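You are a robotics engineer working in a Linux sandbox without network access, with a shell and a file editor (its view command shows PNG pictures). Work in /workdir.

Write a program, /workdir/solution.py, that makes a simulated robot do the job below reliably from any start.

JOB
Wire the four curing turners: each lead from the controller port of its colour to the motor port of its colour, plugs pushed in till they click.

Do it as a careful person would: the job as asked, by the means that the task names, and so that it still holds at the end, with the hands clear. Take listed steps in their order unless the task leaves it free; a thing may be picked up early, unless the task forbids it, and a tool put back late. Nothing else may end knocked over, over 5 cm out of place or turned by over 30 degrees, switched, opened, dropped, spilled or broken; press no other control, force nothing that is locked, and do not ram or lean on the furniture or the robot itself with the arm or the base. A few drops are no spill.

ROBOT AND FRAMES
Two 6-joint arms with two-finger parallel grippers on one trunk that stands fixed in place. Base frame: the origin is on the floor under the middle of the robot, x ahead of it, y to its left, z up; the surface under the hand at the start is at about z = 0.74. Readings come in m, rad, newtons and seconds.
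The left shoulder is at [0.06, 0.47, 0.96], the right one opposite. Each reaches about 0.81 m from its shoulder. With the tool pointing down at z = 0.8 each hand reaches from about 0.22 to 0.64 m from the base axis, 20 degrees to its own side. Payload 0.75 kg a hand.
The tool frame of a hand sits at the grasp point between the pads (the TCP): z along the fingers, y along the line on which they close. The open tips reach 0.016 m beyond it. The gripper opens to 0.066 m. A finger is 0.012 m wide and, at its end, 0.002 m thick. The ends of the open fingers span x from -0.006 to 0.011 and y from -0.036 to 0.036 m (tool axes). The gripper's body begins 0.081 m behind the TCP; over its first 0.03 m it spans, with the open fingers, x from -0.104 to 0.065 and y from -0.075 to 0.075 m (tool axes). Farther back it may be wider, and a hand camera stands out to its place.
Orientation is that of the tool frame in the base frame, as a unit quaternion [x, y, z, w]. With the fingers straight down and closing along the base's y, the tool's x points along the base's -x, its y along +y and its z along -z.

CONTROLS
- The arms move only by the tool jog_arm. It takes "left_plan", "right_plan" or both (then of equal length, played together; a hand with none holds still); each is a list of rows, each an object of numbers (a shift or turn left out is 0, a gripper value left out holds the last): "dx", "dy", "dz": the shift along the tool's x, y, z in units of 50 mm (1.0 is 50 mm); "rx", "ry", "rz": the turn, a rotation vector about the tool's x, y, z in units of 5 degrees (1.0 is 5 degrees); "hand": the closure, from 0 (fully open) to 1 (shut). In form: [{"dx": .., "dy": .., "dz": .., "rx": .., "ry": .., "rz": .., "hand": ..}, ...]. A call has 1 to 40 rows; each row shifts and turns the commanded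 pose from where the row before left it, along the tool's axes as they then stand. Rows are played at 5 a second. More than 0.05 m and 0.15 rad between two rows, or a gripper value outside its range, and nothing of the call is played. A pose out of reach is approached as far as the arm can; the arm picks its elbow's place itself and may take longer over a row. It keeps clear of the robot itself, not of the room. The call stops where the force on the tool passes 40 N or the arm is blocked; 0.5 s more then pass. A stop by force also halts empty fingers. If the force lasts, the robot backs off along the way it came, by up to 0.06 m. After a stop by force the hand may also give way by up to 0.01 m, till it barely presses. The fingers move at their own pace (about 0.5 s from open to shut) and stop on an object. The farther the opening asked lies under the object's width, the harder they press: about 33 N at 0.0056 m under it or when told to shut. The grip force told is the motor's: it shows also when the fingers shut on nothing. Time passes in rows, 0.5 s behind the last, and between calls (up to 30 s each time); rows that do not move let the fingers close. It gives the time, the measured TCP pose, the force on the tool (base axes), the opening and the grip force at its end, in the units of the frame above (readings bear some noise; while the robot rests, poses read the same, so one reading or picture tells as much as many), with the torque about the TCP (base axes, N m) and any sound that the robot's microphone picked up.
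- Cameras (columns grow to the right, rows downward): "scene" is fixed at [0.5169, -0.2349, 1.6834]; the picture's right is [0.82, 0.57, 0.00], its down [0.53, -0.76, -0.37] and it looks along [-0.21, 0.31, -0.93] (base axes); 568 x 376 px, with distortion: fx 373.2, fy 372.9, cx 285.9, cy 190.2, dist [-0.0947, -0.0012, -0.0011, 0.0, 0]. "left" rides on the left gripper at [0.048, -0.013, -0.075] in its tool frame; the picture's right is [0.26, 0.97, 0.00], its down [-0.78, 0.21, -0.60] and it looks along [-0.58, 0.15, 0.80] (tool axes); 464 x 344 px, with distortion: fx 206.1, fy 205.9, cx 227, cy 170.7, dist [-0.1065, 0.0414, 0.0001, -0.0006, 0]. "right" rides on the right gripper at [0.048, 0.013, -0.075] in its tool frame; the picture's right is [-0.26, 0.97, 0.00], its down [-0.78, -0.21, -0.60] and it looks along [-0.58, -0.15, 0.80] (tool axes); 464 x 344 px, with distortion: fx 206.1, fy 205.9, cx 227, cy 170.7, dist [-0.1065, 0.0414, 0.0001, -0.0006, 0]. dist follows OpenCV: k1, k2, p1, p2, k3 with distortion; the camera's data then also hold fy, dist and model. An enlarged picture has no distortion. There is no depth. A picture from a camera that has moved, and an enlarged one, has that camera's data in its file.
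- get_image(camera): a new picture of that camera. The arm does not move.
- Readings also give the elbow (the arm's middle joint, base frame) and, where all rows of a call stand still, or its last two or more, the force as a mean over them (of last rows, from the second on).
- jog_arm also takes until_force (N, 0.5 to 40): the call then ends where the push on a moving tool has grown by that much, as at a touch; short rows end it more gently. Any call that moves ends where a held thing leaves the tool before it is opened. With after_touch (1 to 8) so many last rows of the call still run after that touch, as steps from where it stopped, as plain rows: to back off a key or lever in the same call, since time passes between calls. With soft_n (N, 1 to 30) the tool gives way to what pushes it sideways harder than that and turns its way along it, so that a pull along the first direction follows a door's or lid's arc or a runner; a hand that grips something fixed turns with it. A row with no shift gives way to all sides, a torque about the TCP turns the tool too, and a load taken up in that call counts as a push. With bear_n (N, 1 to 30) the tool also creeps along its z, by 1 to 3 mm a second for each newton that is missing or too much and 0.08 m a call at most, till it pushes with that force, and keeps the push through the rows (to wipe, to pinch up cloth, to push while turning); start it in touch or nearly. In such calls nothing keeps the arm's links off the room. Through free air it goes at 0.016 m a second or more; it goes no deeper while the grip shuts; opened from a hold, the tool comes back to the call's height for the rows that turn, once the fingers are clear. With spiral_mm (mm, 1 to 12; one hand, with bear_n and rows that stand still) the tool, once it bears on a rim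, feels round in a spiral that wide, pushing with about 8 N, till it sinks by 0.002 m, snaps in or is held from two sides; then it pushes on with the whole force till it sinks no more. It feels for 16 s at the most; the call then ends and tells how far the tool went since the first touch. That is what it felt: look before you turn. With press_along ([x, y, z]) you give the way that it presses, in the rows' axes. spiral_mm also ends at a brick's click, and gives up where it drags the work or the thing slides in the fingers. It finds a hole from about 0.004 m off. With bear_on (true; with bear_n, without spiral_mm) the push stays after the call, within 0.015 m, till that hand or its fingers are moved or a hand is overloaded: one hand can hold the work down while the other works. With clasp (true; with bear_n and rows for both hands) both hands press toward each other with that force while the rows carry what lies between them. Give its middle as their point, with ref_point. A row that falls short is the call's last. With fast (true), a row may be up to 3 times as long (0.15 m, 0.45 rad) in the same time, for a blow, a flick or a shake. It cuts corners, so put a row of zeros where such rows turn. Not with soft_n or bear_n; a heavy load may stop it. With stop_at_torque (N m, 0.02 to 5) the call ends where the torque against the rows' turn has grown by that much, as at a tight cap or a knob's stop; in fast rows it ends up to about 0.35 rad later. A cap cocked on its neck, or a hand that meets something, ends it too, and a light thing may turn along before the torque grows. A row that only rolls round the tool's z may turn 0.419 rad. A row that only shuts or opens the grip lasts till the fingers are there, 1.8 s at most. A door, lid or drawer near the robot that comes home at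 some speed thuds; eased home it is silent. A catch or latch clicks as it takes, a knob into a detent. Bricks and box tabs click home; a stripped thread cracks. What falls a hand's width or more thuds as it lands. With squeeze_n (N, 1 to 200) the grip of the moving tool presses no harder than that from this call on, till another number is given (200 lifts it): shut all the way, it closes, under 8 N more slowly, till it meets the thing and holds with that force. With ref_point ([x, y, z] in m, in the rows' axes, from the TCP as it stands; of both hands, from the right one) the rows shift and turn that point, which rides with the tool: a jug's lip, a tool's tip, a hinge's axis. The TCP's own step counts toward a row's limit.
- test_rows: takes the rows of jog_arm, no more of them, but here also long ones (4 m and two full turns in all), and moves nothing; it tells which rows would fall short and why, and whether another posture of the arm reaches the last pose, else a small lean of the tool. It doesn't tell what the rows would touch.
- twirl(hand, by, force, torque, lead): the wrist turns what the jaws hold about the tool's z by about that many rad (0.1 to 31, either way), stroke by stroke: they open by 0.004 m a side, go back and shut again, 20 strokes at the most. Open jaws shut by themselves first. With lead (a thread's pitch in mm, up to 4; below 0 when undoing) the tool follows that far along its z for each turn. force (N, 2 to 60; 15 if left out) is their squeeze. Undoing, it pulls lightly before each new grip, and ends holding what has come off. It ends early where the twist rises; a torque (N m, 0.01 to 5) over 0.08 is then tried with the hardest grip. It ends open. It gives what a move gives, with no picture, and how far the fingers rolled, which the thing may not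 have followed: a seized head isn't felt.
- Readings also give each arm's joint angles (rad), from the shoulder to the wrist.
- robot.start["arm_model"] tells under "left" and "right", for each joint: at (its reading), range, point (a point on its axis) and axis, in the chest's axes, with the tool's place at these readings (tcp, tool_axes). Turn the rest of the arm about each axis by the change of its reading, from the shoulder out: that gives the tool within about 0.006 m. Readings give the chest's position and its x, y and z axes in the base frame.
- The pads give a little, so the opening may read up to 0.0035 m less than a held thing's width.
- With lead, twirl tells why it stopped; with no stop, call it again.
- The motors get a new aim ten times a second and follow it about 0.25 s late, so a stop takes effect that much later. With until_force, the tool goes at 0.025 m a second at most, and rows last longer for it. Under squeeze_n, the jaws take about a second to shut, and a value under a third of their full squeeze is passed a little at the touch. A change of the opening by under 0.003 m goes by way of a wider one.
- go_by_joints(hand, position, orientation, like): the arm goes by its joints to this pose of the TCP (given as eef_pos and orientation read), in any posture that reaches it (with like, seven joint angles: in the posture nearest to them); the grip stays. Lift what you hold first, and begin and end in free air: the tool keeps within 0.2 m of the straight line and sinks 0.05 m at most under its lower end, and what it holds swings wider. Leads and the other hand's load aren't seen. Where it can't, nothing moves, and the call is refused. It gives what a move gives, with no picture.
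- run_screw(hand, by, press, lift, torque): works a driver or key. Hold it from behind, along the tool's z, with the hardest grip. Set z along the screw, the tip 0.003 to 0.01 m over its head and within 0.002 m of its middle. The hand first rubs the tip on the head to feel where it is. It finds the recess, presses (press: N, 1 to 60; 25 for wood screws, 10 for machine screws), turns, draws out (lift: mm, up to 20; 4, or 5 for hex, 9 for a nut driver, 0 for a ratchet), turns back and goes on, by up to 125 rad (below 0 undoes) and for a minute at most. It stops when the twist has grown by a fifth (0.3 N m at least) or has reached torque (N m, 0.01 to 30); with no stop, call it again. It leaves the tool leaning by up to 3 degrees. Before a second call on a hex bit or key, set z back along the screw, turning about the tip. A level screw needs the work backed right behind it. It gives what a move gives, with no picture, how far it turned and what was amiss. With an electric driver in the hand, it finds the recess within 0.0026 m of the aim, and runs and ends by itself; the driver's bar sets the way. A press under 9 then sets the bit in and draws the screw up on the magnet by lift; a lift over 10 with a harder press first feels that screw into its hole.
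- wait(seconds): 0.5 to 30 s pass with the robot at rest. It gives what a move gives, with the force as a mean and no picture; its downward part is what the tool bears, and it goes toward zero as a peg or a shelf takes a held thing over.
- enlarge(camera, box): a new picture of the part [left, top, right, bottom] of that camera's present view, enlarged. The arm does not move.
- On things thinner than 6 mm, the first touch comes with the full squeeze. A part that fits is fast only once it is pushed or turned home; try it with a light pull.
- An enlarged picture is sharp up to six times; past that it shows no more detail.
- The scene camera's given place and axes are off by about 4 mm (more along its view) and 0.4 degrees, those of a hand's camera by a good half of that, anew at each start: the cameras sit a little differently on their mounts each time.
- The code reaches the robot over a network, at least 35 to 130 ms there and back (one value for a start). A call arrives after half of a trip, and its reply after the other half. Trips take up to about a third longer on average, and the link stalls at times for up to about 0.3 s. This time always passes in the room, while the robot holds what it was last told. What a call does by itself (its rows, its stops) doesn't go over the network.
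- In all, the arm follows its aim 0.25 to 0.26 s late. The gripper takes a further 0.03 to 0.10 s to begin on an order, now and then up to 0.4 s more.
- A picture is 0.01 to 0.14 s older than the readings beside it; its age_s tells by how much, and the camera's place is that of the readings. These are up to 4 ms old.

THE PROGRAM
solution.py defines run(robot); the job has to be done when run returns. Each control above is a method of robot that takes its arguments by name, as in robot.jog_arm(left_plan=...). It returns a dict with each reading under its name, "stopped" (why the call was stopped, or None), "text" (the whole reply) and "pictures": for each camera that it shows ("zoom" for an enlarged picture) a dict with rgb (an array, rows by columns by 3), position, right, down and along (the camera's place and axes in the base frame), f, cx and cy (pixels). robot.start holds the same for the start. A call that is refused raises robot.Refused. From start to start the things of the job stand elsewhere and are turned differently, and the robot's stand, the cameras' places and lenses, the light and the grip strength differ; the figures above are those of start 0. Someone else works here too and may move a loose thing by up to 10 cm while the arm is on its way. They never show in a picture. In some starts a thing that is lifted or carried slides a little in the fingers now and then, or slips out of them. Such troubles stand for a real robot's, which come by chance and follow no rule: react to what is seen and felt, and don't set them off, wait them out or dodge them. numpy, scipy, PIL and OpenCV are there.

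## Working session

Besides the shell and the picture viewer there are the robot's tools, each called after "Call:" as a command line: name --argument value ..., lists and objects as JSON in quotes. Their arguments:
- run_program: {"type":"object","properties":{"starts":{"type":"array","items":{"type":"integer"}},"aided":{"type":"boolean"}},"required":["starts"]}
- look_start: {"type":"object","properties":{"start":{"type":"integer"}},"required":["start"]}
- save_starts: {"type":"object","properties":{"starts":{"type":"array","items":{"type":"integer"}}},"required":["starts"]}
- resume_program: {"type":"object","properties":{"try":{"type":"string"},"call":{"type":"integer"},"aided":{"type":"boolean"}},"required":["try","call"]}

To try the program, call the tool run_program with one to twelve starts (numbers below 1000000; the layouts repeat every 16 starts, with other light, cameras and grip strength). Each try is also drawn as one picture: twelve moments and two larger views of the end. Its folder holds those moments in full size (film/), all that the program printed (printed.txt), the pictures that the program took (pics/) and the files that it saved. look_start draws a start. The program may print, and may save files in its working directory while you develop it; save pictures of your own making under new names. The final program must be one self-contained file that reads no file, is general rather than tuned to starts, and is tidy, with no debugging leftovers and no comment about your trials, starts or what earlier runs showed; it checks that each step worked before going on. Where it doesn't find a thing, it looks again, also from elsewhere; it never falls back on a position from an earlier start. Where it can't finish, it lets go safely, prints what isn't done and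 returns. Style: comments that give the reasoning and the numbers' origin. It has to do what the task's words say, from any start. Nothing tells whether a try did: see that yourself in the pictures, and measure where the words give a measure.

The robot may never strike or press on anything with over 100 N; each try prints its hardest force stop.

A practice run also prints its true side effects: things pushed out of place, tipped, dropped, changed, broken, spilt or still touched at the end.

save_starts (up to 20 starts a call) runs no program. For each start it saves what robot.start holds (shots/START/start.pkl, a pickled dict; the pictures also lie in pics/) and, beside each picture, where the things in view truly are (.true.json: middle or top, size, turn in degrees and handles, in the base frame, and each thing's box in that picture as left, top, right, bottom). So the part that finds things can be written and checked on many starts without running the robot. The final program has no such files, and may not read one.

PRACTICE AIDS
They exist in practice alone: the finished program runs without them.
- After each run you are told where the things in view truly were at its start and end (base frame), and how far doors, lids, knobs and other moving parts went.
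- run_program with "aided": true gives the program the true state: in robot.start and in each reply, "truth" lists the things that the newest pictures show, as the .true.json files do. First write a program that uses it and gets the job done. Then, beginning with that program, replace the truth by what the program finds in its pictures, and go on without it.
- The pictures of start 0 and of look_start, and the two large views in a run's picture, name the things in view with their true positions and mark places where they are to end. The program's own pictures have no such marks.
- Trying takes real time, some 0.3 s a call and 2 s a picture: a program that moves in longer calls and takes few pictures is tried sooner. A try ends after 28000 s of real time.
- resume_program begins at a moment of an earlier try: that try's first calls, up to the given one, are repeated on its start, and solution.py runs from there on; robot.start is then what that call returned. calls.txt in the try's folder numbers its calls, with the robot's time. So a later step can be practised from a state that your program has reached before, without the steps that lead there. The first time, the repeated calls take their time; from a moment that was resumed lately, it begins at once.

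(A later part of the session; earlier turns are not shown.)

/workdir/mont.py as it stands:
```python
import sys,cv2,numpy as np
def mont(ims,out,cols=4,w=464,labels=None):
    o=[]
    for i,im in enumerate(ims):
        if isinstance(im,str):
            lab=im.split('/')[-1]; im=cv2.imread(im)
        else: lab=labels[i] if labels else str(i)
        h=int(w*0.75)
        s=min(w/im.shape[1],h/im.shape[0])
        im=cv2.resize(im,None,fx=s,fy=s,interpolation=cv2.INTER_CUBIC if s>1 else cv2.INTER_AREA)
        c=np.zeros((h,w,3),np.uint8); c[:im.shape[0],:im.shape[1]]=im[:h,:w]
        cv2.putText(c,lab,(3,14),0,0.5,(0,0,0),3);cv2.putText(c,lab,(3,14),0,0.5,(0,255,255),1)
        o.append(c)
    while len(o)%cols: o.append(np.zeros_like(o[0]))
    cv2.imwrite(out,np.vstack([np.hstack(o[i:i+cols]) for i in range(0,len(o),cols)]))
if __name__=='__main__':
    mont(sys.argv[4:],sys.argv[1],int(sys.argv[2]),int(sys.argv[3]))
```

View /workdir/v/a.png

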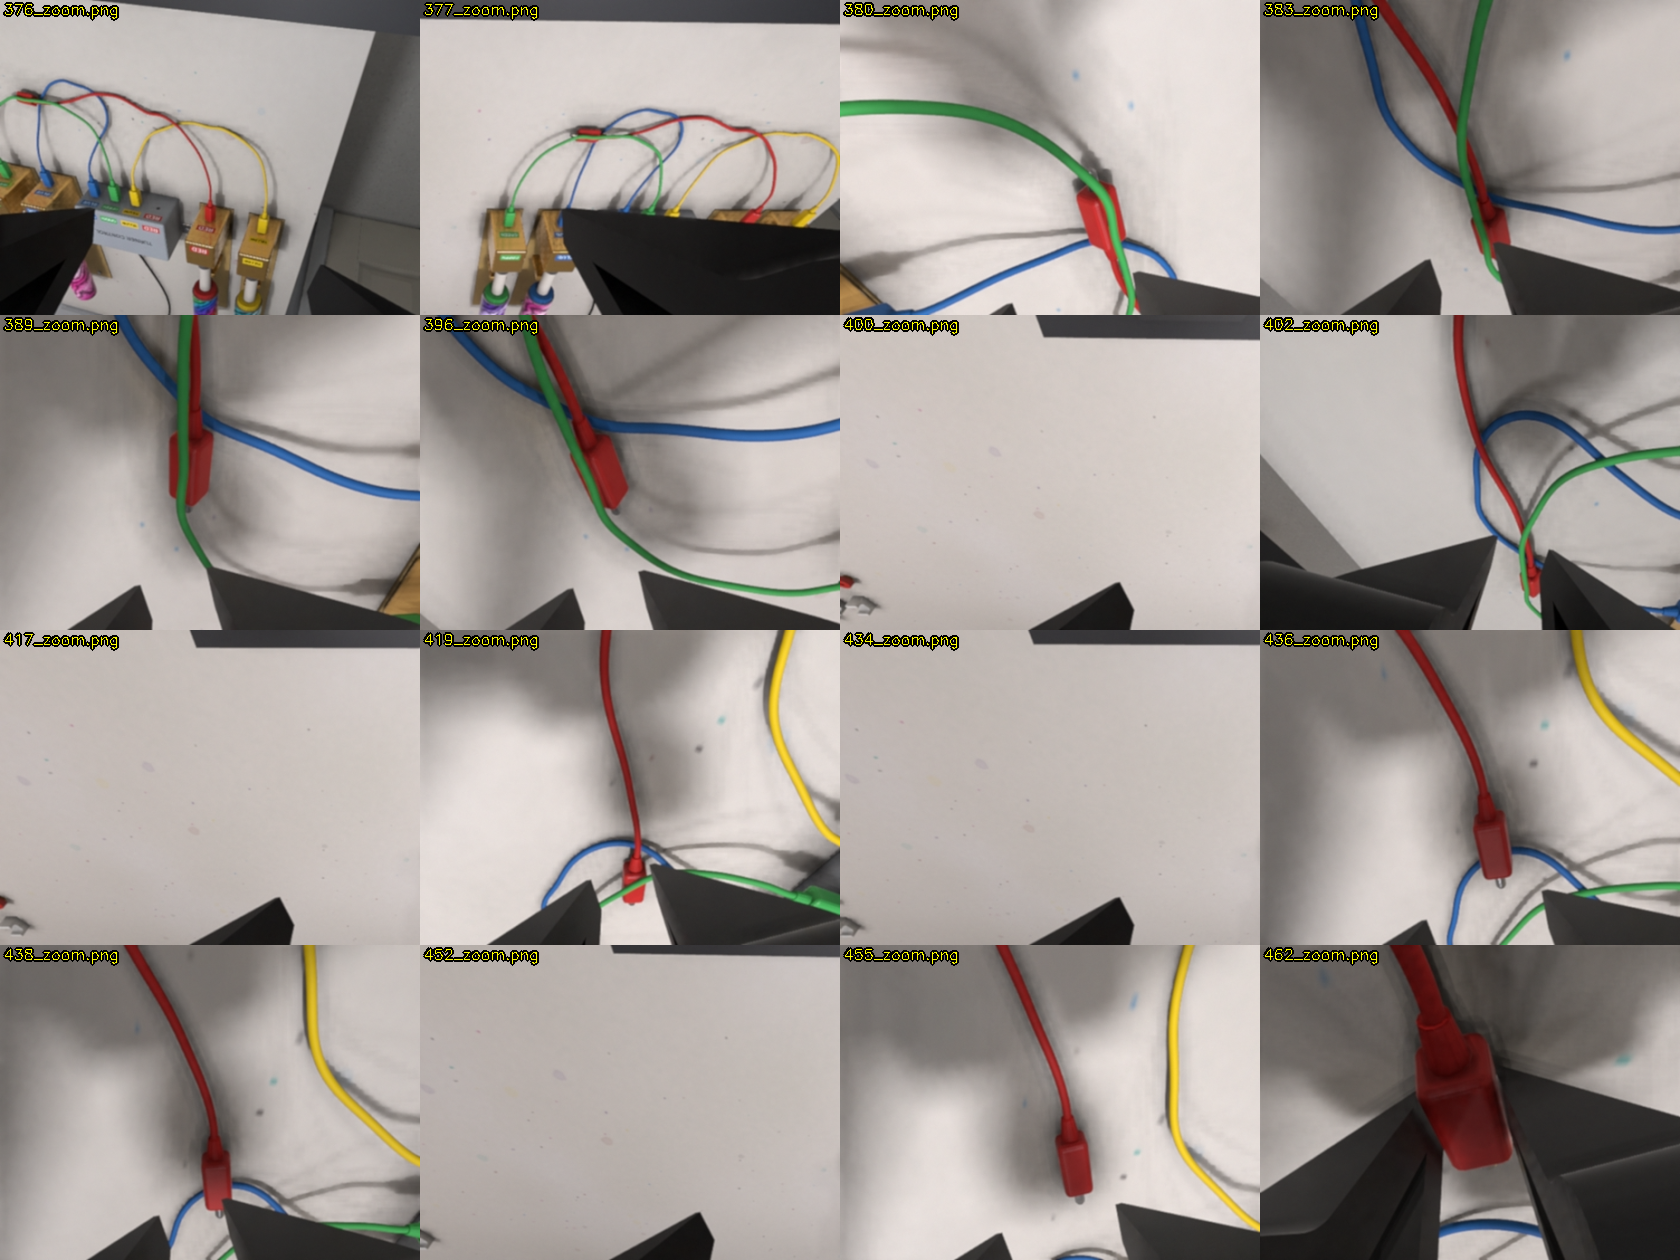

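Call:
run_program --starts '[20011,20012,20013,20014,733019,418812,906541,57230,264006,645137,381929,120547]'

```text
start 20011: the program ran to its end; ended at 571 s after 427 calls; force stops 0; side effects: none; picture: runs/034_start20011/film.png
truly, at the start (base frame, m): green lead middle [0.337, 0.224, 0.743]; green plug middle [0.406, 0.309, 0.747], turned -56.0 degrees; green plug middle [0.442, 0.254, 0.747], turned -56.0 degrees; blue lead middle [0.346, 0.052, 0.743]; blue plug middle [0.419, 0.134, 0.747], turned -60.0 degrees; blue plug middle [0.452, 0.077, 0.747], turned -61.0 degrees; yellow lead middle [0.34, -0.026, 0.744]; yellow plug middle [0.438, 0.023, 0.748], turned -81.0 degrees; yellow plug middle [0.447, -0.043, 0.747], turned -82.0 degrees; red lead middle [0.362, -0.248, 0.743]; red plug middle [0.431, -0.164, 0.747], turned -57.0 degrees; red plug middle [0.467, -0.219, 0.747], turned -57.0 degrees
truly, at the end (base frame, m): green lead middle [0.413, -0.058, 0.762]; green plug middle [0.504, 0.055, 0.779], turned -90.0 degrees; green plug middle [0.505, -0.17, 0.78], turned -90.0 degrees; blue lead middle [0.403, -0.036, 0.757]; blue plug middle [0.505, 0.015, 0.78], turned -90.0 degrees; blue plug middle [0.505, -0.08, 0.78], turned -90.0 degrees; yellow lead middle [0.416, 0.208, 0.757]; yellow plug middle [0.504, 0.32, 0.779], turned -90.0 degrees; yellow plug middle [0.505, 0.095, 0.78], turned -90.0 degrees; red lead middle [0.403, 0.183, 0.759]; red plug middle [0.505, 0.23, 0.78], turned -90.0 degrees; red plug middle [0.505, 0.135, 0.78], turned -90.0 degrees
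right hand takes the red plug aside
right hand takes the yellow plug aside
right hand takes the blue plug to the motor
right hand takes the blue plug to the motor
  clicked into the motor
left hand takes the blue plug to the controller
  clicked into the controller
left hand takes the green plug to the motor
right hand takes the green plug to the motor
  clicked into the motor
left hand takes the green plug to the controller
left hand takes the green plug to the controller
  clicked into the controller
right hand takes the yellow plug to the motor
left hand takes the yellow plug to the motor
  clicked into the motor
left hand takes the yellow plug to the controller
  clicked into the controller
right hand takes the red plug to the motor
left hand takes the red plug to the motor
  clicked into the motor
left hand takes the red plug to the controller
  clicked into the controller
all four leads are wired

start 20012: the program ran to its end; ended at 531 s after 387 calls; force stops 0; side effects: none; picture: runs/034_start20012/film.png
truly, at the start (base frame, m): green lead middle [0.326, 0.367, 0.743]; green plug middle [0.435, 0.373, 0.747], turned -105.0 degrees; green plug middle [0.418, 0.309, 0.747], turned -105.0 degrees; blue lead middle [0.329, 0.177, 0.743]; blue plug middle [0.42, 0.229, 0.747], turned -74.0 degrees; blue plug middle [0.441, 0.172, 0.747], turned -82.0 degrees; yellow lead middle [0.323, 0.04, 0.743]; yellow plug middle [0.432, 0.062, 0.747], turned -94.0 degrees; yellow plug middle [0.421, -0.002, 0.747], turned -100.0 degrees; red lead middle [0.336, -0.074, 0.743]; red plug middle [0.445, -0.067, 0.747], turned -104.0 degrees; red plug middle [0.428, -0.131, 0.747], turned -105.0 degrees
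truly, at the end (base frame, m): green lead middle [0.413, -0.008, 0.765]; green plug middle [0.505, 0.105, 0.78], turned -90.0 degrees; green plug middle [0.505, -0.12, 0.78], turned -90.0 degrees; blue lead middle [0.403, 0.015, 0.759]; blue plug middle [0.505, 0.065, 0.78], turned -90.0 degrees; blue plug middle [0.505, -0.03, 0.78], turned -90.0 degrees; yellow lead middle [0.416, 0.258, 0.759]; yellow plug middle [0.505, 0.37, 0.78], turned -89.0 degrees; yellow plug middle [0.504, 0.145, 0.78], turned -89.0 degrees; red lead middle [0.403, 0.234, 0.759]; red plug middle [0.505, 0.28, 0.78], turned -91.0 degrees; red plug middle [0.505, 0.185, 0.78], turned -90.0 degrees
right hand takes the red plug aside
right hand takes the yellow plug aside
left hand takes the blue plug to the motor
  clicked into the motor
left hand takes the blue plug to the controller
  clicked into the controller
left hand takes the green plug to the motor
right hand takes the green plug to the motor
  clicked into the motor
left hand takes the green plug to the controller
  clicked into the controller
right hand takes the yellow plug to the motor
left hand takes the yellow plug to the motor
  clicked into the motor
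left hand takes the yellow plug to the controller
  clicked into the controller
right hand takes the red plug to the motor
left hand takes the red plug to the motor
  clicked into the motor
left hand takes the red plug to the controller
  clicked into the controller
all four leads are wired

start 20013: the program ran to its end; ended at 643 s after 470 calls; force stops 0; side effects: none; picture: runs/034_start20013/film.png
truly, at the start (base frame, m): green lead middle [0.352, 0.267, 0.743]; green plug middle [0.428, 0.345, 0.747], turned -62.0 degrees; green plug middle [0.459, 0.287, 0.747], turned -62.0 degrees; blue lead middle [0.318, 0.201, 0.745]; blue plug middle [0.423, 0.228, 0.747], turned -94.0 degrees; blue plug middle [0.42, 0.161, 0.747], turned -94.0 degrees; yellow lead middle [0.359, 0.115, 0.743]; yellow plug middle [0.467, 0.107, 0.747], turned -112.0 degrees; yellow plug middle [0.443, 0.046, 0.747], turned -111.0 degrees; red lead middle [0.365, -0.045, 0.743]; red plug middle [0.467, -0.006, 0.747], turned -87.0 degrees; red plug middle [0.47, -0.072, 0.747], turned -87.0 degrees
truly, at the end (base frame, m): green lead middle [0.414, -0.058, 0.762]; green plug middle [0.505, 0.055, 0.779], turned -90.0 degrees; green plug middle [0.505, -0.17, 0.78], turned -90.0 degrees; blue lead middle [0.404, -0.036, 0.757]; blue plug middle [0.505, 0.015, 0.78], turned -90.0 degrees; blue plug middle [0.505, -0.08, 0.78], turned -90.0 degrees; yellow lead middle [0.416, 0.208, 0.758]; yellow plug middle [0.505, 0.32, 0.78], turned -90.0 degrees; yellow plug middle [0.505, 0.095, 0.78], turned -89.0 degrees; red lead middle [0.403, 0.184, 0.76]; red plug middle [0.505, 0.23, 0.78], turned -90.0 degrees; red plug middle [0.504, 0.135, 0.781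], turned -90.0 degrees
right hand takes the red plug aside
right hand takes the yellow plug aside
  the fingers closed to 0.0 mm, not on the yellow plug
left hand takes the yellow plug aside
right hand takes the yellow plug aside
left hand takes the blue plug to the motor
right hand takes the blue plug to the motor
  clicked into the motor
left hand takes the blue plug to the controller
  clicked into the controller
left hand takes the green plug to the motor
right hand takes the green plug to the motor
  clicked into the motor
left hand takes the green plug to the controller
  a finger stopped 13 mm above the table
left hand takes the green plug to the controller
  clicked into the controller
right hand takes the yellow plug to the motor
left hand takes the yellow plug to the motor
  clicked into the motor
left hand takes the yellow plug to the controller
  clicked into the controller
right hand takes the red plug to the motor
left hand takes the red plug to the motor
  clicked into the motor
left hand takes the red plug to the controller
  clicked into the controller
all four leads are wired

start 20014: the program ran to its end; ended at 537 s after 388 calls; force stops 0; side effects: none; picture: runs/034_start20014/film.png
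truly, at the start (base frame, m): green lead middle [0.327, 0.194, 0.743]; green plug middle [0.43, 0.23, 0.747], turned -89.0 degrees; green plug middle [0.432, 0.164, 0.747], turned -89.0 degrees; blue lead middle [0.37, 0.073, 0.743]; blue plug middle [0.477, 0.093, 0.747], turned -97.0 degrees; blue plug middle [0.469, 0.027, 0.747], turned -97.0 degrees; yellow lead middle [0.371, -0.085, 0.743]; yellow plug middle [0.47, -0.043, 0.747], turned -84.0 degrees; yellow plug middle [0.479, -0.108, 0.747], turned -87.0 degrees; red lead middle [0.353, -0.207, 0.743]; red plug middle [0.464, -0.218, 0.747], turned -112.0 degrees; red plug middle [0.435, -0.277, 0.747], turned -115.0 degrees
truly, at the end (base frame, m): green lead middle [0.413, -0.157, 0.764]; green plug middle [0.505, -0.045, 0.779], turned -90.0 degrees; green plug middle [0.505, -0.27, 0.78], turned -90.0 degrees; blue lead middle [0.403, -0.132, 0.758]; blue plug middle [0.505, -0.085, 0.78], turned -90.0 degrees; blue plug middle [0.504, -0.18, 0.781], turned -91.0 degrees; yellow lead middle [0.416, 0.108, 0.757]; yellow plug middle [0.505, 0.22, 0.78], turned -90.0 degrees; yellow plug middle [0.504, -0.005, 0.779], turned -90.0 degrees; red lead middle [0.403, 0.083, 0.758]; red plug middle [0.505, 0.13, 0.78], turned -90.0 degrees; red plug middle [0.504, 0.035, 0.779], turned -90.0 degrees
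right hand takes the red plug aside
right hand takes the yellow plug aside
right hand takes the blue plug to the motor
  clicked into the motor
right hand takes the blue plug to the controller
  clicked into the controller
left hand takes the green plug to the motor
right hand takes the green plug to the motor
  clicked into the motor
right hand takes the green plug to the controller
  clicked into the controller
right hand takes the yellow plug to the motor
left hand takes the yellow plug to the motor
  clicked into the motor
left hand takes the yellow plug to the controller
  clicked into the controller
right hand takes the red plug to the motor
left hand takes the red plug to the motor
  clicked into the motor
left hand takes the red plug to the controller
  clicked into the controller
all four leads are wired

start 733019: the program ran to its end; ended at 591 s after 435 calls; force stops 0; side effects: none; picture: runs/034_start733019/film.png
truly, at the start (base frame, m): green lead middle [0.337, 0.224, 0.743]; green plug middle [0.406, 0.309, 0.747], turned -56.0 degrees; green plug middle [0.442, 0.254, 0.747], turned -56.0 degrees; blue lead middle [0.346, 0.052, 0.743]; blue plug middle [0.419, 0.134, 0.747], turned -60.0 degrees; blue plug middle [0.452, 0.077, 0.747], turned -61.0 degrees; yellow lead middle [0.34, -0.026, 0.744]; yellow plug middle [0.438, 0.023, 0.748], turned -81.0 degrees; yellow plug middle [0.447, -0.043, 0.747], turned -82.0 degrees; red lead middle [0.362, -0.248, 0.743]; red plug middle [0.431, -0.164, 0.747], turned -57.0 degrees; red plug middle [0.467, -0.219, 0.747], turned -57.0 degrees
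truly, at the end (base frame, m): green lead middle [0.414, -0.058, 0.762]; green plug middle [0.505, 0.055, 0.78], turned -90.0 degrees; green plug middle [0.505, -0.17, 0.78], turned -90.0 degrees; blue lead middle [0.403, -0.036, 0.757]; blue plug middle [0.505, 0.015, 0.779], turned -90.0 degrees; blue plug middle [0.505, -0.08, 0.779], turned -90.0 degrees; yellow lead middle [0.416, 0.209, 0.757]; yellow plug middle [0.505, 0.32, 0.78], turned -90.0 degrees; yellow plug middle [0.505, 0.095, 0.779], turned -90.0 degrees; red lead middle [0.403, 0.184, 0.758]; red plug middle [0.505, 0.23, 0.78], turned -90.0 degrees; red plug middle [0.505, 0.135, 0.779], turned -90.0 degrees
right hand takes the red plug aside
right hand takes the yellow plug aside
right hand takes the blue plug to the motor
  the fingers closed to 0.0 mm, not on the blue plug
left hand takes the blue plug to the motor
right hand takes the blue plug to the motor
  clicked into the motor
left hand takes the blue plug to the controller
  no click from the blue plug
  clicked into the controller
left hand takes the green plug to the motor
right hand takes the green plug to the motor
  clicked into the motor
left hand takes the green plug to the controller
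  clicked into the controller
right hand takes the yellow plug to the motor
left hand takes the yellow plug to the motor
  clicked into the motor
left hand takes the yellow plug to the controller
  clicked into the controller
right hand takes the red plug to the motor
left hand takes the red plug to the motor
  clicked into the motor
left hand takes the red plug to the controller
  clicked into the controller
all four leads are wired

start 418812: the program ran to its end; ended at 540 s after 387 calls; force stops 0; side effects: none; picture: runs/034_start418812/film.png
truly, at the start (base frame, m): green lead middle [0.326, 0.367, 0.743]; green plug middle [0.435, 0.373, 0.747], turned -105.0 degrees; green plug middle [0.418, 0.309, 0.747], turned -105.0 degrees; blue lead middle [0.329, 0.177, 0.743]; blue plug middle [0.42, 0.229, 0.747], turned -74.0 degrees; blue plug middle [0.441, 0.172, 0.747], turned -82.0 degrees; yellow lead middle [0.323, 0.04, 0.743]; yellow plug middle [0.432, 0.062, 0.747], turned -94.0 degrees; yellow plug middle [0.421, -0.002, 0.747], turned -100.0 degrees; red lead middle [0.336, -0.074, 0.743]; red plug middle [0.445, -0.067, 0.747], turned -104.0 degrees; red plug middle [0.428, -0.131, 0.747], turned -105.0 degrees
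truly, at the end (base frame, m): green lead middle [0.413, -0.009, 0.765]; green plug middle [0.505, 0.105, 0.78], turned -90.0 degrees; green plug middle [0.505, -0.12, 0.78], turned -90.0 degrees; blue lead middle [0.403, 0.015, 0.759]; blue plug middle [0.505, 0.065, 0.78], turned -90.0 degrees; blue plug middle [0.505, -0.03, 0.78], turned -90.0 degrees; yellow lead middle [0.416, 0.259, 0.758]; yellow plug middle [0.505, 0.37, 0.78], turned -90.0 degrees; yellow plug middle [0.505, 0.145, 0.779], turned -90.0 degrees; red lead middle [0.403, 0.233, 0.759]; red plug middle [0.505, 0.28, 0.78], turned -90.0 degrees; red plug middle [0.505, 0.185, 0.78], turned -90.0 degrees
right hand takes the red plug aside
right hand takes the yellow plug aside
left hand takes the blue plug to the motor
  clicked into the motor
left hand takes the blue plug to the controller
  clicked into the controller
left hand takes the green plug to the motor
right hand takes the green plug to the motor
  clicked into the motor
left hand takes the green plug to the controller
  clicked into the controller
right hand takes the yellow plug to the motor
left hand takes the yellow plug to the motor
  clicked into the motor
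left hand takes the yellow plug to the controller
  clicked into the controller
right hand takes the red plug to the motor
left hand takes the red plug to the motor
  clicked into the motor
left hand takes the red plug to the controller
  clicked into the controller
all four leads are wired

start 906541: the program ran to its end; ended at 588 s after 435 calls; force stops 0; side effects: none; picture: runs/034_start906541/film.png
truly, at the start (base frame, m): green lead middle [0.352, 0.267, 0.743]; green plug middle [0.428, 0.345, 0.747], turned -62.0 degrees; green plug middle [0.459, 0.287, 0.747], turned -62.0 degrees; blue lead middle [0.318, 0.201, 0.745]; blue plug middle [0.423, 0.228, 0.747], turned -94.0 degrees; blue plug middle [0.42, 0.161, 0.747], turned -94.0 degrees; yellow lead middle [0.359, 0.115, 0.743]; yellow plug middle [0.467, 0.107, 0.747], turned -112.0 degrees; yellow plug middle [0.443, 0.046, 0.747], turned -111.0 degrees; red lead middle [0.365, -0.045, 0.743]; red plug middle [0.467, -0.006, 0.747], turned -87.0 degrees; red plug middle [0.47, -0.072, 0.747], turned -87.0 degrees
truly, at the end (base frame, m): green lead middle [0.414, -0.059, 0.762]; green plug middle [0.505, 0.055, 0.78], turned -90.0 degrees; green plug middle [0.505, -0.17, 0.78], turned -90.0 degrees; blue lead middle [0.403, -0.038, 0.757]; blue plug middle [0.504, 0.015, 0.779], turned -90.0 degrees; blue plug middle [0.505, -0.08, 0.78], turned -90.0 degrees; yellow lead middle [0.416, 0.209, 0.758]; yellow plug middle [0.504, 0.32, 0.781], turned -90.0 degrees; yellow plug middle [0.505, 0.095, 0.78], turned -90.0 degrees; red lead middle [0.403, 0.183, 0.759]; red plug middle [0.505, 0.23, 0.78], turned -90.0 degrees; red plug middle [0.505, 0.135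, 0.78], turned -90.0 degrees
right hand takes the red plug aside
right hand takes the yellow plug aside
left hand takes the blue plug to the motor
right hand takes the blue plug to the motor
  clicked into the motor
left hand takes the blue plug to the controller
  clicked into the controller
left hand takes the green plug to the motor
right hand takes the green plug to the motor
  clicked into the motor
left hand takes the green plug to the controller
left hand takes the green plug to the controller
  clicked into the controller
right hand takes the yellow plug to the motor
left hand takes the yellow plug to the motor
  clicked into the motor
left hand takes the yellow plug to the controller
  clicked into the controller
right hand takes the red plug to the motor
left hand takes the red plug to the motor
  clicked into the motor
left hand takes the red plug to the controller
  clicked into the controller
all four leads are wired

start 57230: the program ran to its end; ended at 540 s after 389 calls; force stops 0; side effects: none; picture: runs/034_start57230/film.png
truly, at the start (base frame, m): green lead middle [0.327, 0.194, 0.743]; green plug middle [0.431, 0.229, 0.747], turned -89.0 degrees; green plug middle [0.432, 0.163, 0.747], turned -89.0 degrees; blue lead middle [0.37, 0.073, 0.743]; blue plug middle [0.477, 0.093, 0.747], turned -97.0 degrees; blue plug middle [0.469, 0.027, 0.747], turned -97.0 degrees; yellow lead middle [0.371, -0.085, 0.743]; yellow plug middle [0.47, -0.044, 0.747], turned -84.0 degrees; yellow plug middle [0.479, -0.109, 0.747], turned -87.0 degrees; red lead middle [0.353, -0.207, 0.743]; red plug middle [0.464, -0.218, 0.747], turned -112.0 degrees; red plug middle [0.435, -0.277, 0.747], turned -115.0 degrees
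truly, at the end (base frame, m): green lead middle [0.414, -0.157, 0.764]; green plug middle [0.505, -0.045, 0.78], turned -90.0 degrees; green plug middle [0.505, -0.27, 0.78], turned -91.0 degrees; blue lead middle [0.403, -0.134, 0.758]; blue plug middle [0.504, -0.085, 0.779], turned -90.0 degrees; blue plug middle [0.505, -0.18, 0.78], turned -90.0 degrees; yellow lead middle [0.416, 0.108, 0.758]; yellow plug middle [0.504, 0.22, 0.781], turned -90.0 degrees; yellow plug middle [0.505, -0.005, 0.779], turned -90.0 degrees; red lead middle [0.403, 0.082, 0.759]; red plug middle [0.505, 0.13, 0.78], turned -90.0 degrees; red plug middle [0.505, 0.035, 0.78], turned -90.0 degrees
right hand takes the red plug aside
right hand takes the yellow plug aside
right hand takes the blue plug to the motor
  clicked into the motor
right hand takes the blue plug to the controller
  clicked into the controller
left hand takes the green plug to the motor
right hand takes the green plug to the motor
  clicked into the motor
right hand takes the green plug to the controller
  clicked into the controller
right hand takes the yellow plug to the motor
left hand takes the yellow plug to the motor
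  clicked into the motor
left hand takes the yellow plug to the controller
  clicked into the controller
right hand takes the red plug to the motor
left hand takes the red plug to the motor
  clicked into the motor
left hand takes the red plug to the controller
  clicked into the controller
all four leads are wired

start 264006: the program ran to its end; ended at 526 s after 375 calls; force stops 0; side effects: none; picture: runs/034_start264006/film.png
truly, at the start (base frame, m): green lead middle [0.278, 0.116, 0.745]; green plug middle [0.374, 0.166, 0.747], turned -78.0 degrees; green plug middle [0.387, 0.103, 0.748], turned -84.0 degrees; blue lead middle [0.284, 0.041, 0.743]; blue plug middle [0.393, 0.04, 0.747], turned -107.0 degrees; blue plug middle [0.373, -0.022, 0.747], turned -107.0 degrees; yellow lead middle [0.292, -0.149, 0.743]; yellow plug middle [0.4, -0.134, 0.747], turned -100.0 degrees; yellow plug middle [0.389, -0.199, 0.747], turned -100.0 degrees; red lead middle [0.292, -0.346, 0.743]; red plug middle [0.398, -0.319, 0.747], turned -93.0 degrees; red plug middle [0.394, -0.385, 0.747], turned -93.0 degrees
truly, at the end (base frame, m): green lead middle [0.363, -0.206, 0.763]; green plug middle [0.455, -0.095, 0.779], turned -90.0 degrees; green plug middle [0.455, -0.32, 0.78], turned -91.0 degrees; blue lead middle [0.353, -0.182, 0.758]; blue plug middle [0.455, -0.135, 0.78], turned -90.0 degrees; blue plug middle [0.455, -0.23, 0.78], turned -90.0 degrees; yellow lead middle [0.366, 0.059, 0.757]; yellow plug middle [0.455, 0.17, 0.78], turned -90.0 degrees; yellow plug middle [0.455, -0.055, 0.78], turned -90.0 degrees; red lead middle [0.353, 0.035, 0.761]; red plug middle [0.455, 0.08, 0.78], turned -90.0 degrees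; red plug middle [0.455, -0.015, 0.78], turned -90.0 degrees
right hand takes the red plug aside
right hand takes the yellow plug aside
right hand takes the blue plug to the motor
  clicked into the motor
right hand takes the blue plug to the controller
  clicked into the controller
right hand takes the green plug to the motor
right hand takes the green plug to the motor
  clicked into the motor
right hand takes the green plug to the controller
  clicked into the controller
right hand takes the yellow plug to the motor
left hand takes the yellow plug to the motor
  clicked into the motor
right hand takes the yellow plug to the controller
  clicked into the controller
right hand takes the red plug to the motor
  clicked into the motor
right hand takes the red plug to the controller
  clicked into the controller
all four leads are wired

start 645137: the program ran to its end; ended at 561 s after 414 calls; force stops 0; side effects: none; picture: runs/034_start645137/film.png
truly, at the start (base frame, m): green lead middle [0.311, 0.212, 0.743]; green plug middle [0.376, 0.299, 0.747], turned -55.0 degrees; green plug middle [0.415, 0.245, 0.747], turned -56.0 degrees; blue lead middle [0.304, 0.166, 0.745]; blue plug middle [0.412, 0.177, 0.748], turned -100.0 degrees; blue plug middle [0.399, 0.114, 0.747], turned -101.0 degrees; yellow lead middle [0.319, -0.041, 0.743]; yellow plug middle [0.417, 0.006, 0.747], turned -82.0 degrees; yellow plug middle [0.426, -0.059, 0.747], turned -82.0 degrees; red lead middle [0.311, -0.193, 0.743]; red plug middle [0.415, -0.162, 0.747], turned -91.0 degrees; red plug middle [0.414, -0.228, 0.747], turned -91.0 degrees
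truly, at the end (base frame, m): green lead middle [0.363, -0.108, 0.764]; green plug middle [0.454, 0.005, 0.779], turned -91.0 degrees; green plug middle [0.455, -0.22, 0.78], turned -90.0 degrees; blue lead middle [0.354, -0.078, 0.758]; blue plug middle [0.455, -0.035, 0.78], turned -90.0 degrees; blue plug middle [0.455, -0.13, 0.78], turned -90.0 degrees; yellow lead middle [0.366, 0.158, 0.758]; yellow plug middle [0.454, 0.27, 0.781], turned -90.0 degrees; yellow plug middle [0.455, 0.045, 0.78], turned -90.0 degrees; red lead middle [0.353, 0.133, 0.759]; red plug middle [0.455, 0.18, 0.78], turned -90.0 degrees; red plug middle [0.455, 0.085, 0.78], turned -89.0 degrees
right hand takes the red plug aside
right hand takes the yellow plug aside
left hand takes the blue plug to the motor
right hand takes the blue plug to the motor
  clicked into the motor
right hand takes the blue plug to the controller
  clicked into the controller
left hand takes the green plug to the motor
right hand takes the green plug to the motor
  clicked into the motor
right hand takes the green plug to the controller
  clicked into the controller
right hand takes the yellow plug to the motor
left hand takes the yellow plug to the motor
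  clicked into the motor
left hand takes the yellow plug to the controller
  clicked into the controller
right hand takes the red plug to the motor
left hand takes the red plug to the motor
  clicked into the motor
left hand takes the red plug to the controller
  clicked into the controller
all four leads are wired

start 381929: the program ran to its end; ended at 532 s after 386 calls; force stops 0; side effects: none; picture: runs/034_start381929/film.png
truly, at the start (base frame, m): green lead middle [0.378, 0.209, 0.743]; green plug middle [0.457, 0.284, 0.747], turned -65.0 degrees; green plug middle [0.485, 0.224, 0.747], turned -65.0 degrees; blue lead middle [0.291, 0.037, 0.743]; blue plug middle [0.371, 0.112, 0.747], turned -65.0 degrees; blue plug middle [0.399, 0.052, 0.747], turned -64.0 degrees; yellow lead middle [0.367, -0.01, 0.746]; yellow plug middle [0.472, 0.031, 0.747], turned -88.0 degrees; yellow plug middle [0.474, -0.035, 0.747], turned -88.0 degrees; red lead middle [0.374, -0.257, 0.743]; red plug middle [0.471, -0.208, 0.747], turned -81.0 degrees; red plug middle [0.481, -0.273, 0.747], turned -81.0 degrees
truly, at the end (base frame, m): green lead middle [0.414, -0.107, 0.764]; green plug middle [0.505, 0.005, 0.78], turned -90.0 degrees; green plug middle [0.505, -0.22, 0.78], turned -90.0 degrees; blue lead middle [0.403, -0.083, 0.759]; blue plug middle [0.505, -0.035, 0.78], turned -90.0 degrees; blue plug middle [0.505, -0.13, 0.78], turned -90.0 degrees; yellow lead middle [0.414, 0.157, 0.76]; yellow plug middle [0.505, 0.27, 0.78], turned -90.0 degrees; yellow plug middle [0.505, 0.045, 0.78], turned -89.0 degrees; red lead middle [0.403, 0.134, 0.759]; red plug middle [0.505, 0.18, 0.78], turned -90.0 degrees; red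 plug middle [0.505, 0.085, 0.78], turned -90.0 degrees
right hand takes the red plug aside
right hand takes the yellow plug aside
right hand takes the blue plug to the motor
  clicked into the motor
right hand takes the blue plug to the controller
  clicked into the controller
left hand takes the green plug to the motor
right hand takes the green plug to the motor
  clicked into the motor
right hand takes the green plug to the controller
  clicked into the controller
right hand takes the yellow plug to the motor
left hand takes the yellow plug to the motor
  clicked into the motor
left hand takes the yellow plug to the controller
  clicked into the controller
right hand takes the red plug to the motor
left hand takes the red plug to the motor
  clicked into the motor
left hand takes the red plug to the controller
  clicked into the controller
all four leads are wired

start 120547: the program ran to its end; ended at 547 s after 397 calls; force stops 1, the hardest at 40 N; side effects: none; picture: runs/034_start120547/film.png
truly, at the start (base frame, m): green lead middle [0.351, 0.187, 0.743]; green plug middle [0.461, 0.189, 0.747], turned -103.0 degrees; green plug middle [0.44, 0.125, 0.747], turned -108.0 degrees; blue lead middle [0.331, 0.071, 0.743]; blue plug middle [0.435, 0.038, 0.747], turned -121.0 degrees; blue plug middle [0.399, -0.013, 0.747], turned -125.0 degrees; yellow lead middle [0.299, -0.151, 0.743]; yellow plug middle [0.38, -0.078, 0.747], turned -66.0 degrees; yellow plug middle [0.407, -0.139, 0.747], turned -66.0 degrees; red lead middle [0.266, -0.22, 0.744]; red plug middle [0.373, -0.198, 0.747], turned -96.0 degrees; red plug middle [0.366, -0.263, 0.747], turned -96.0 degrees
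truly, at the end (base frame, m): green lead middle [0.414, -0.157, 0.764]; green plug middle [0.505, -0.045, 0.78], turned -90.0 degrees; green plug middle [0.505, -0.27, 0.78], turned -90.0 degrees; blue lead middle [0.403, -0.13, 0.758]; blue plug middle [0.505, -0.085, 0.78], turned -91.0 degrees; blue plug middle [0.505, -0.18, 0.78], turned -90.0 degrees; yellow lead middle [0.416, 0.108, 0.758]; yellow plug middle [0.505, 0.22, 0.78], turned -89.0 degrees; yellow plug middle [0.505, -0.005, 0.78], turned -90.0 degrees; red lead middle [0.403, 0.082, 0.759]; red plug middle [0.505, 0.13, 0.78], turned -90.0 degrees; red plug middle [0.505, 0.035, 0.78], turned -90.0 degrees
right hand takes the red plug aside
right hand takes the yellow plug aside
right hand takes the blue plug to the motor
  clicked into the motor
right hand takes the blue plug to the controller
  clicked into the controller
left hand takes the green plug to the motor
right hand takes the green plug to the motor
  clicked into the motor
right hand takes the green plug to the controller
  clicked into the controller
right hand takes the yellow plug to the motor
left hand takes the yellow plug to the motor
  clicked into the motor
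left hand takes the yellow plug to the controller
  clicked into the controller
right hand takes the red plug to the motor
left hand takes the red plug to the motor
  clicked into the motor
left hand takes the red plug to the controller
  clicked into the controller
all four leads are wired
```

```bash
cd /workdir; md5sum solution.py runs/034_start20013/solution.py; python -c "
import glob
from mont import mont
out=[]
for r,a,b in (('034_start20013',17,25),('034_start733019',22,30)):
    fs=sorted(glob.glob(f'runs/{r}/pics/*_zoom.png'),key=lambda f:int(f.split('/')[-1].split('_')[0]))
    out+=fs[a:b]
mont(out,'v/a.png',4,420)"; cat runs/03[34]_start*/printed.txt | grep -v 'hand takes' | sed 's/[0-9.]\+/N/g; s/red\|yellow\|green\|blue/X/' | sort | uniq -c
```

```text
827e60714d6940e04dbd15f554e23a88  solution.py
827e60714d6940e04dbd15f554e23a88  runs/034_start20013/solution.py
      4   a finger stopped N mm above the table
     96   clicked into the controller
     96   clicked into the motor
      3   lifting its lead clear
      4   no click from the X plug
      1   the X plug is not where it was seen
      2   the X plug is out of reach
      2   the fingers closed to N mm, not on the X plug
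     24 all four leads are wiX
```

View /workdir/v/a.png

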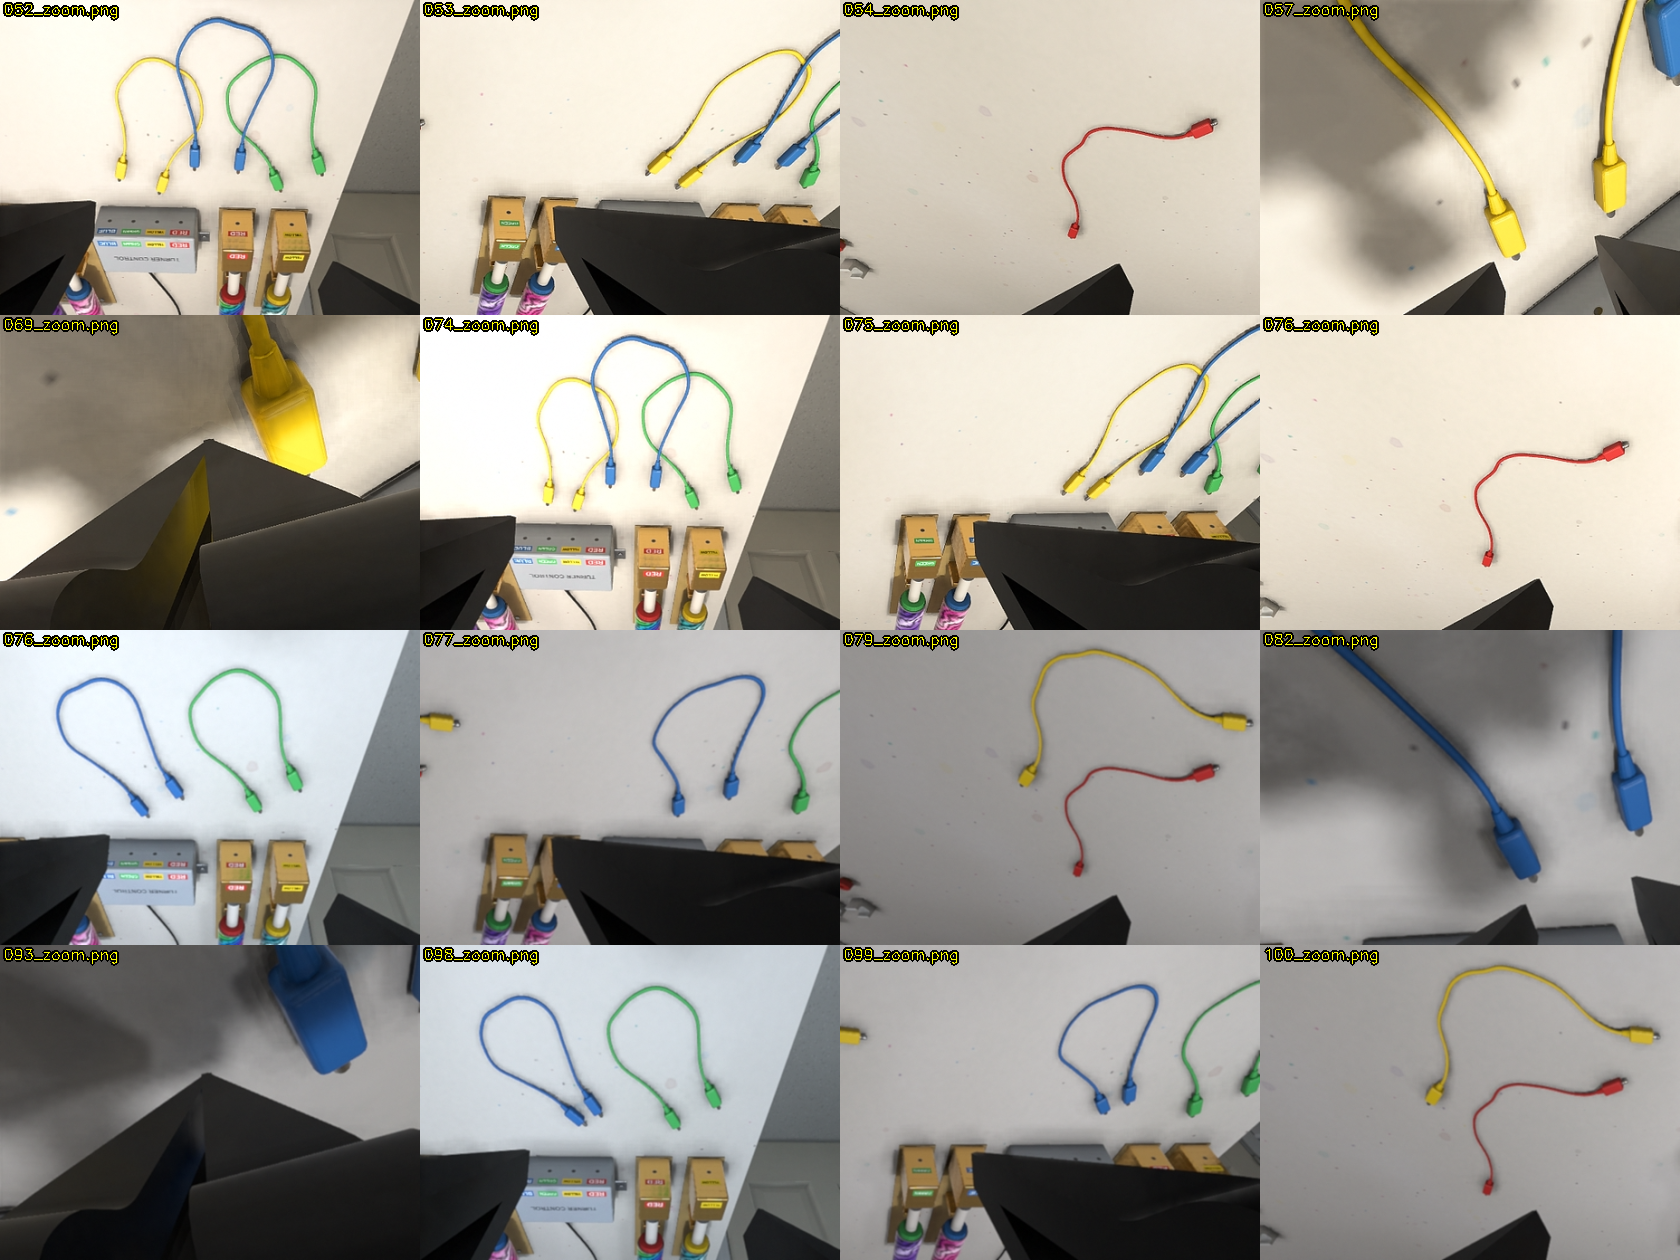

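View /workdir/runs/034_start20013/film.png

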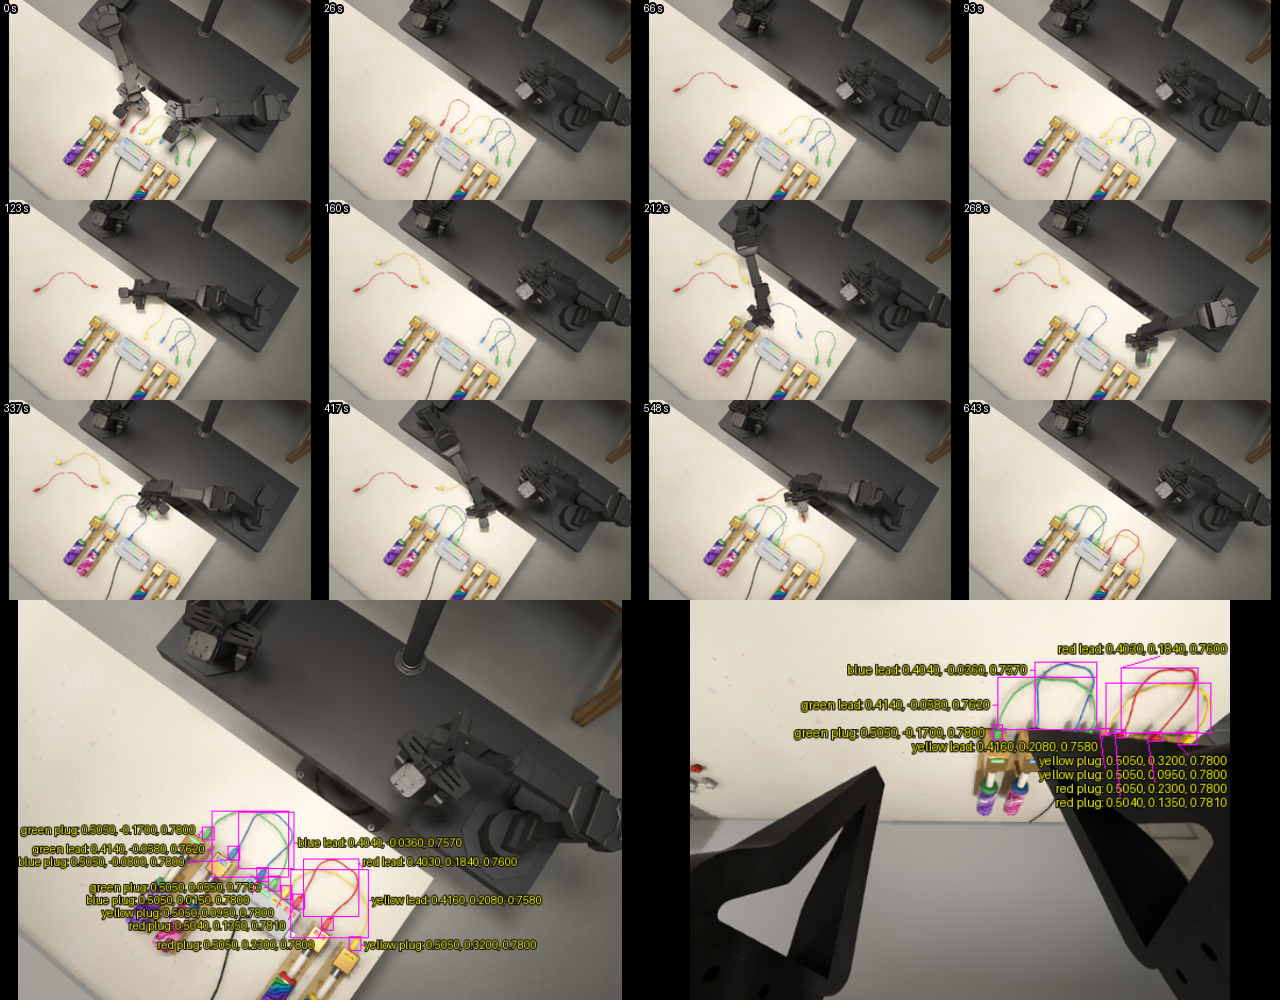

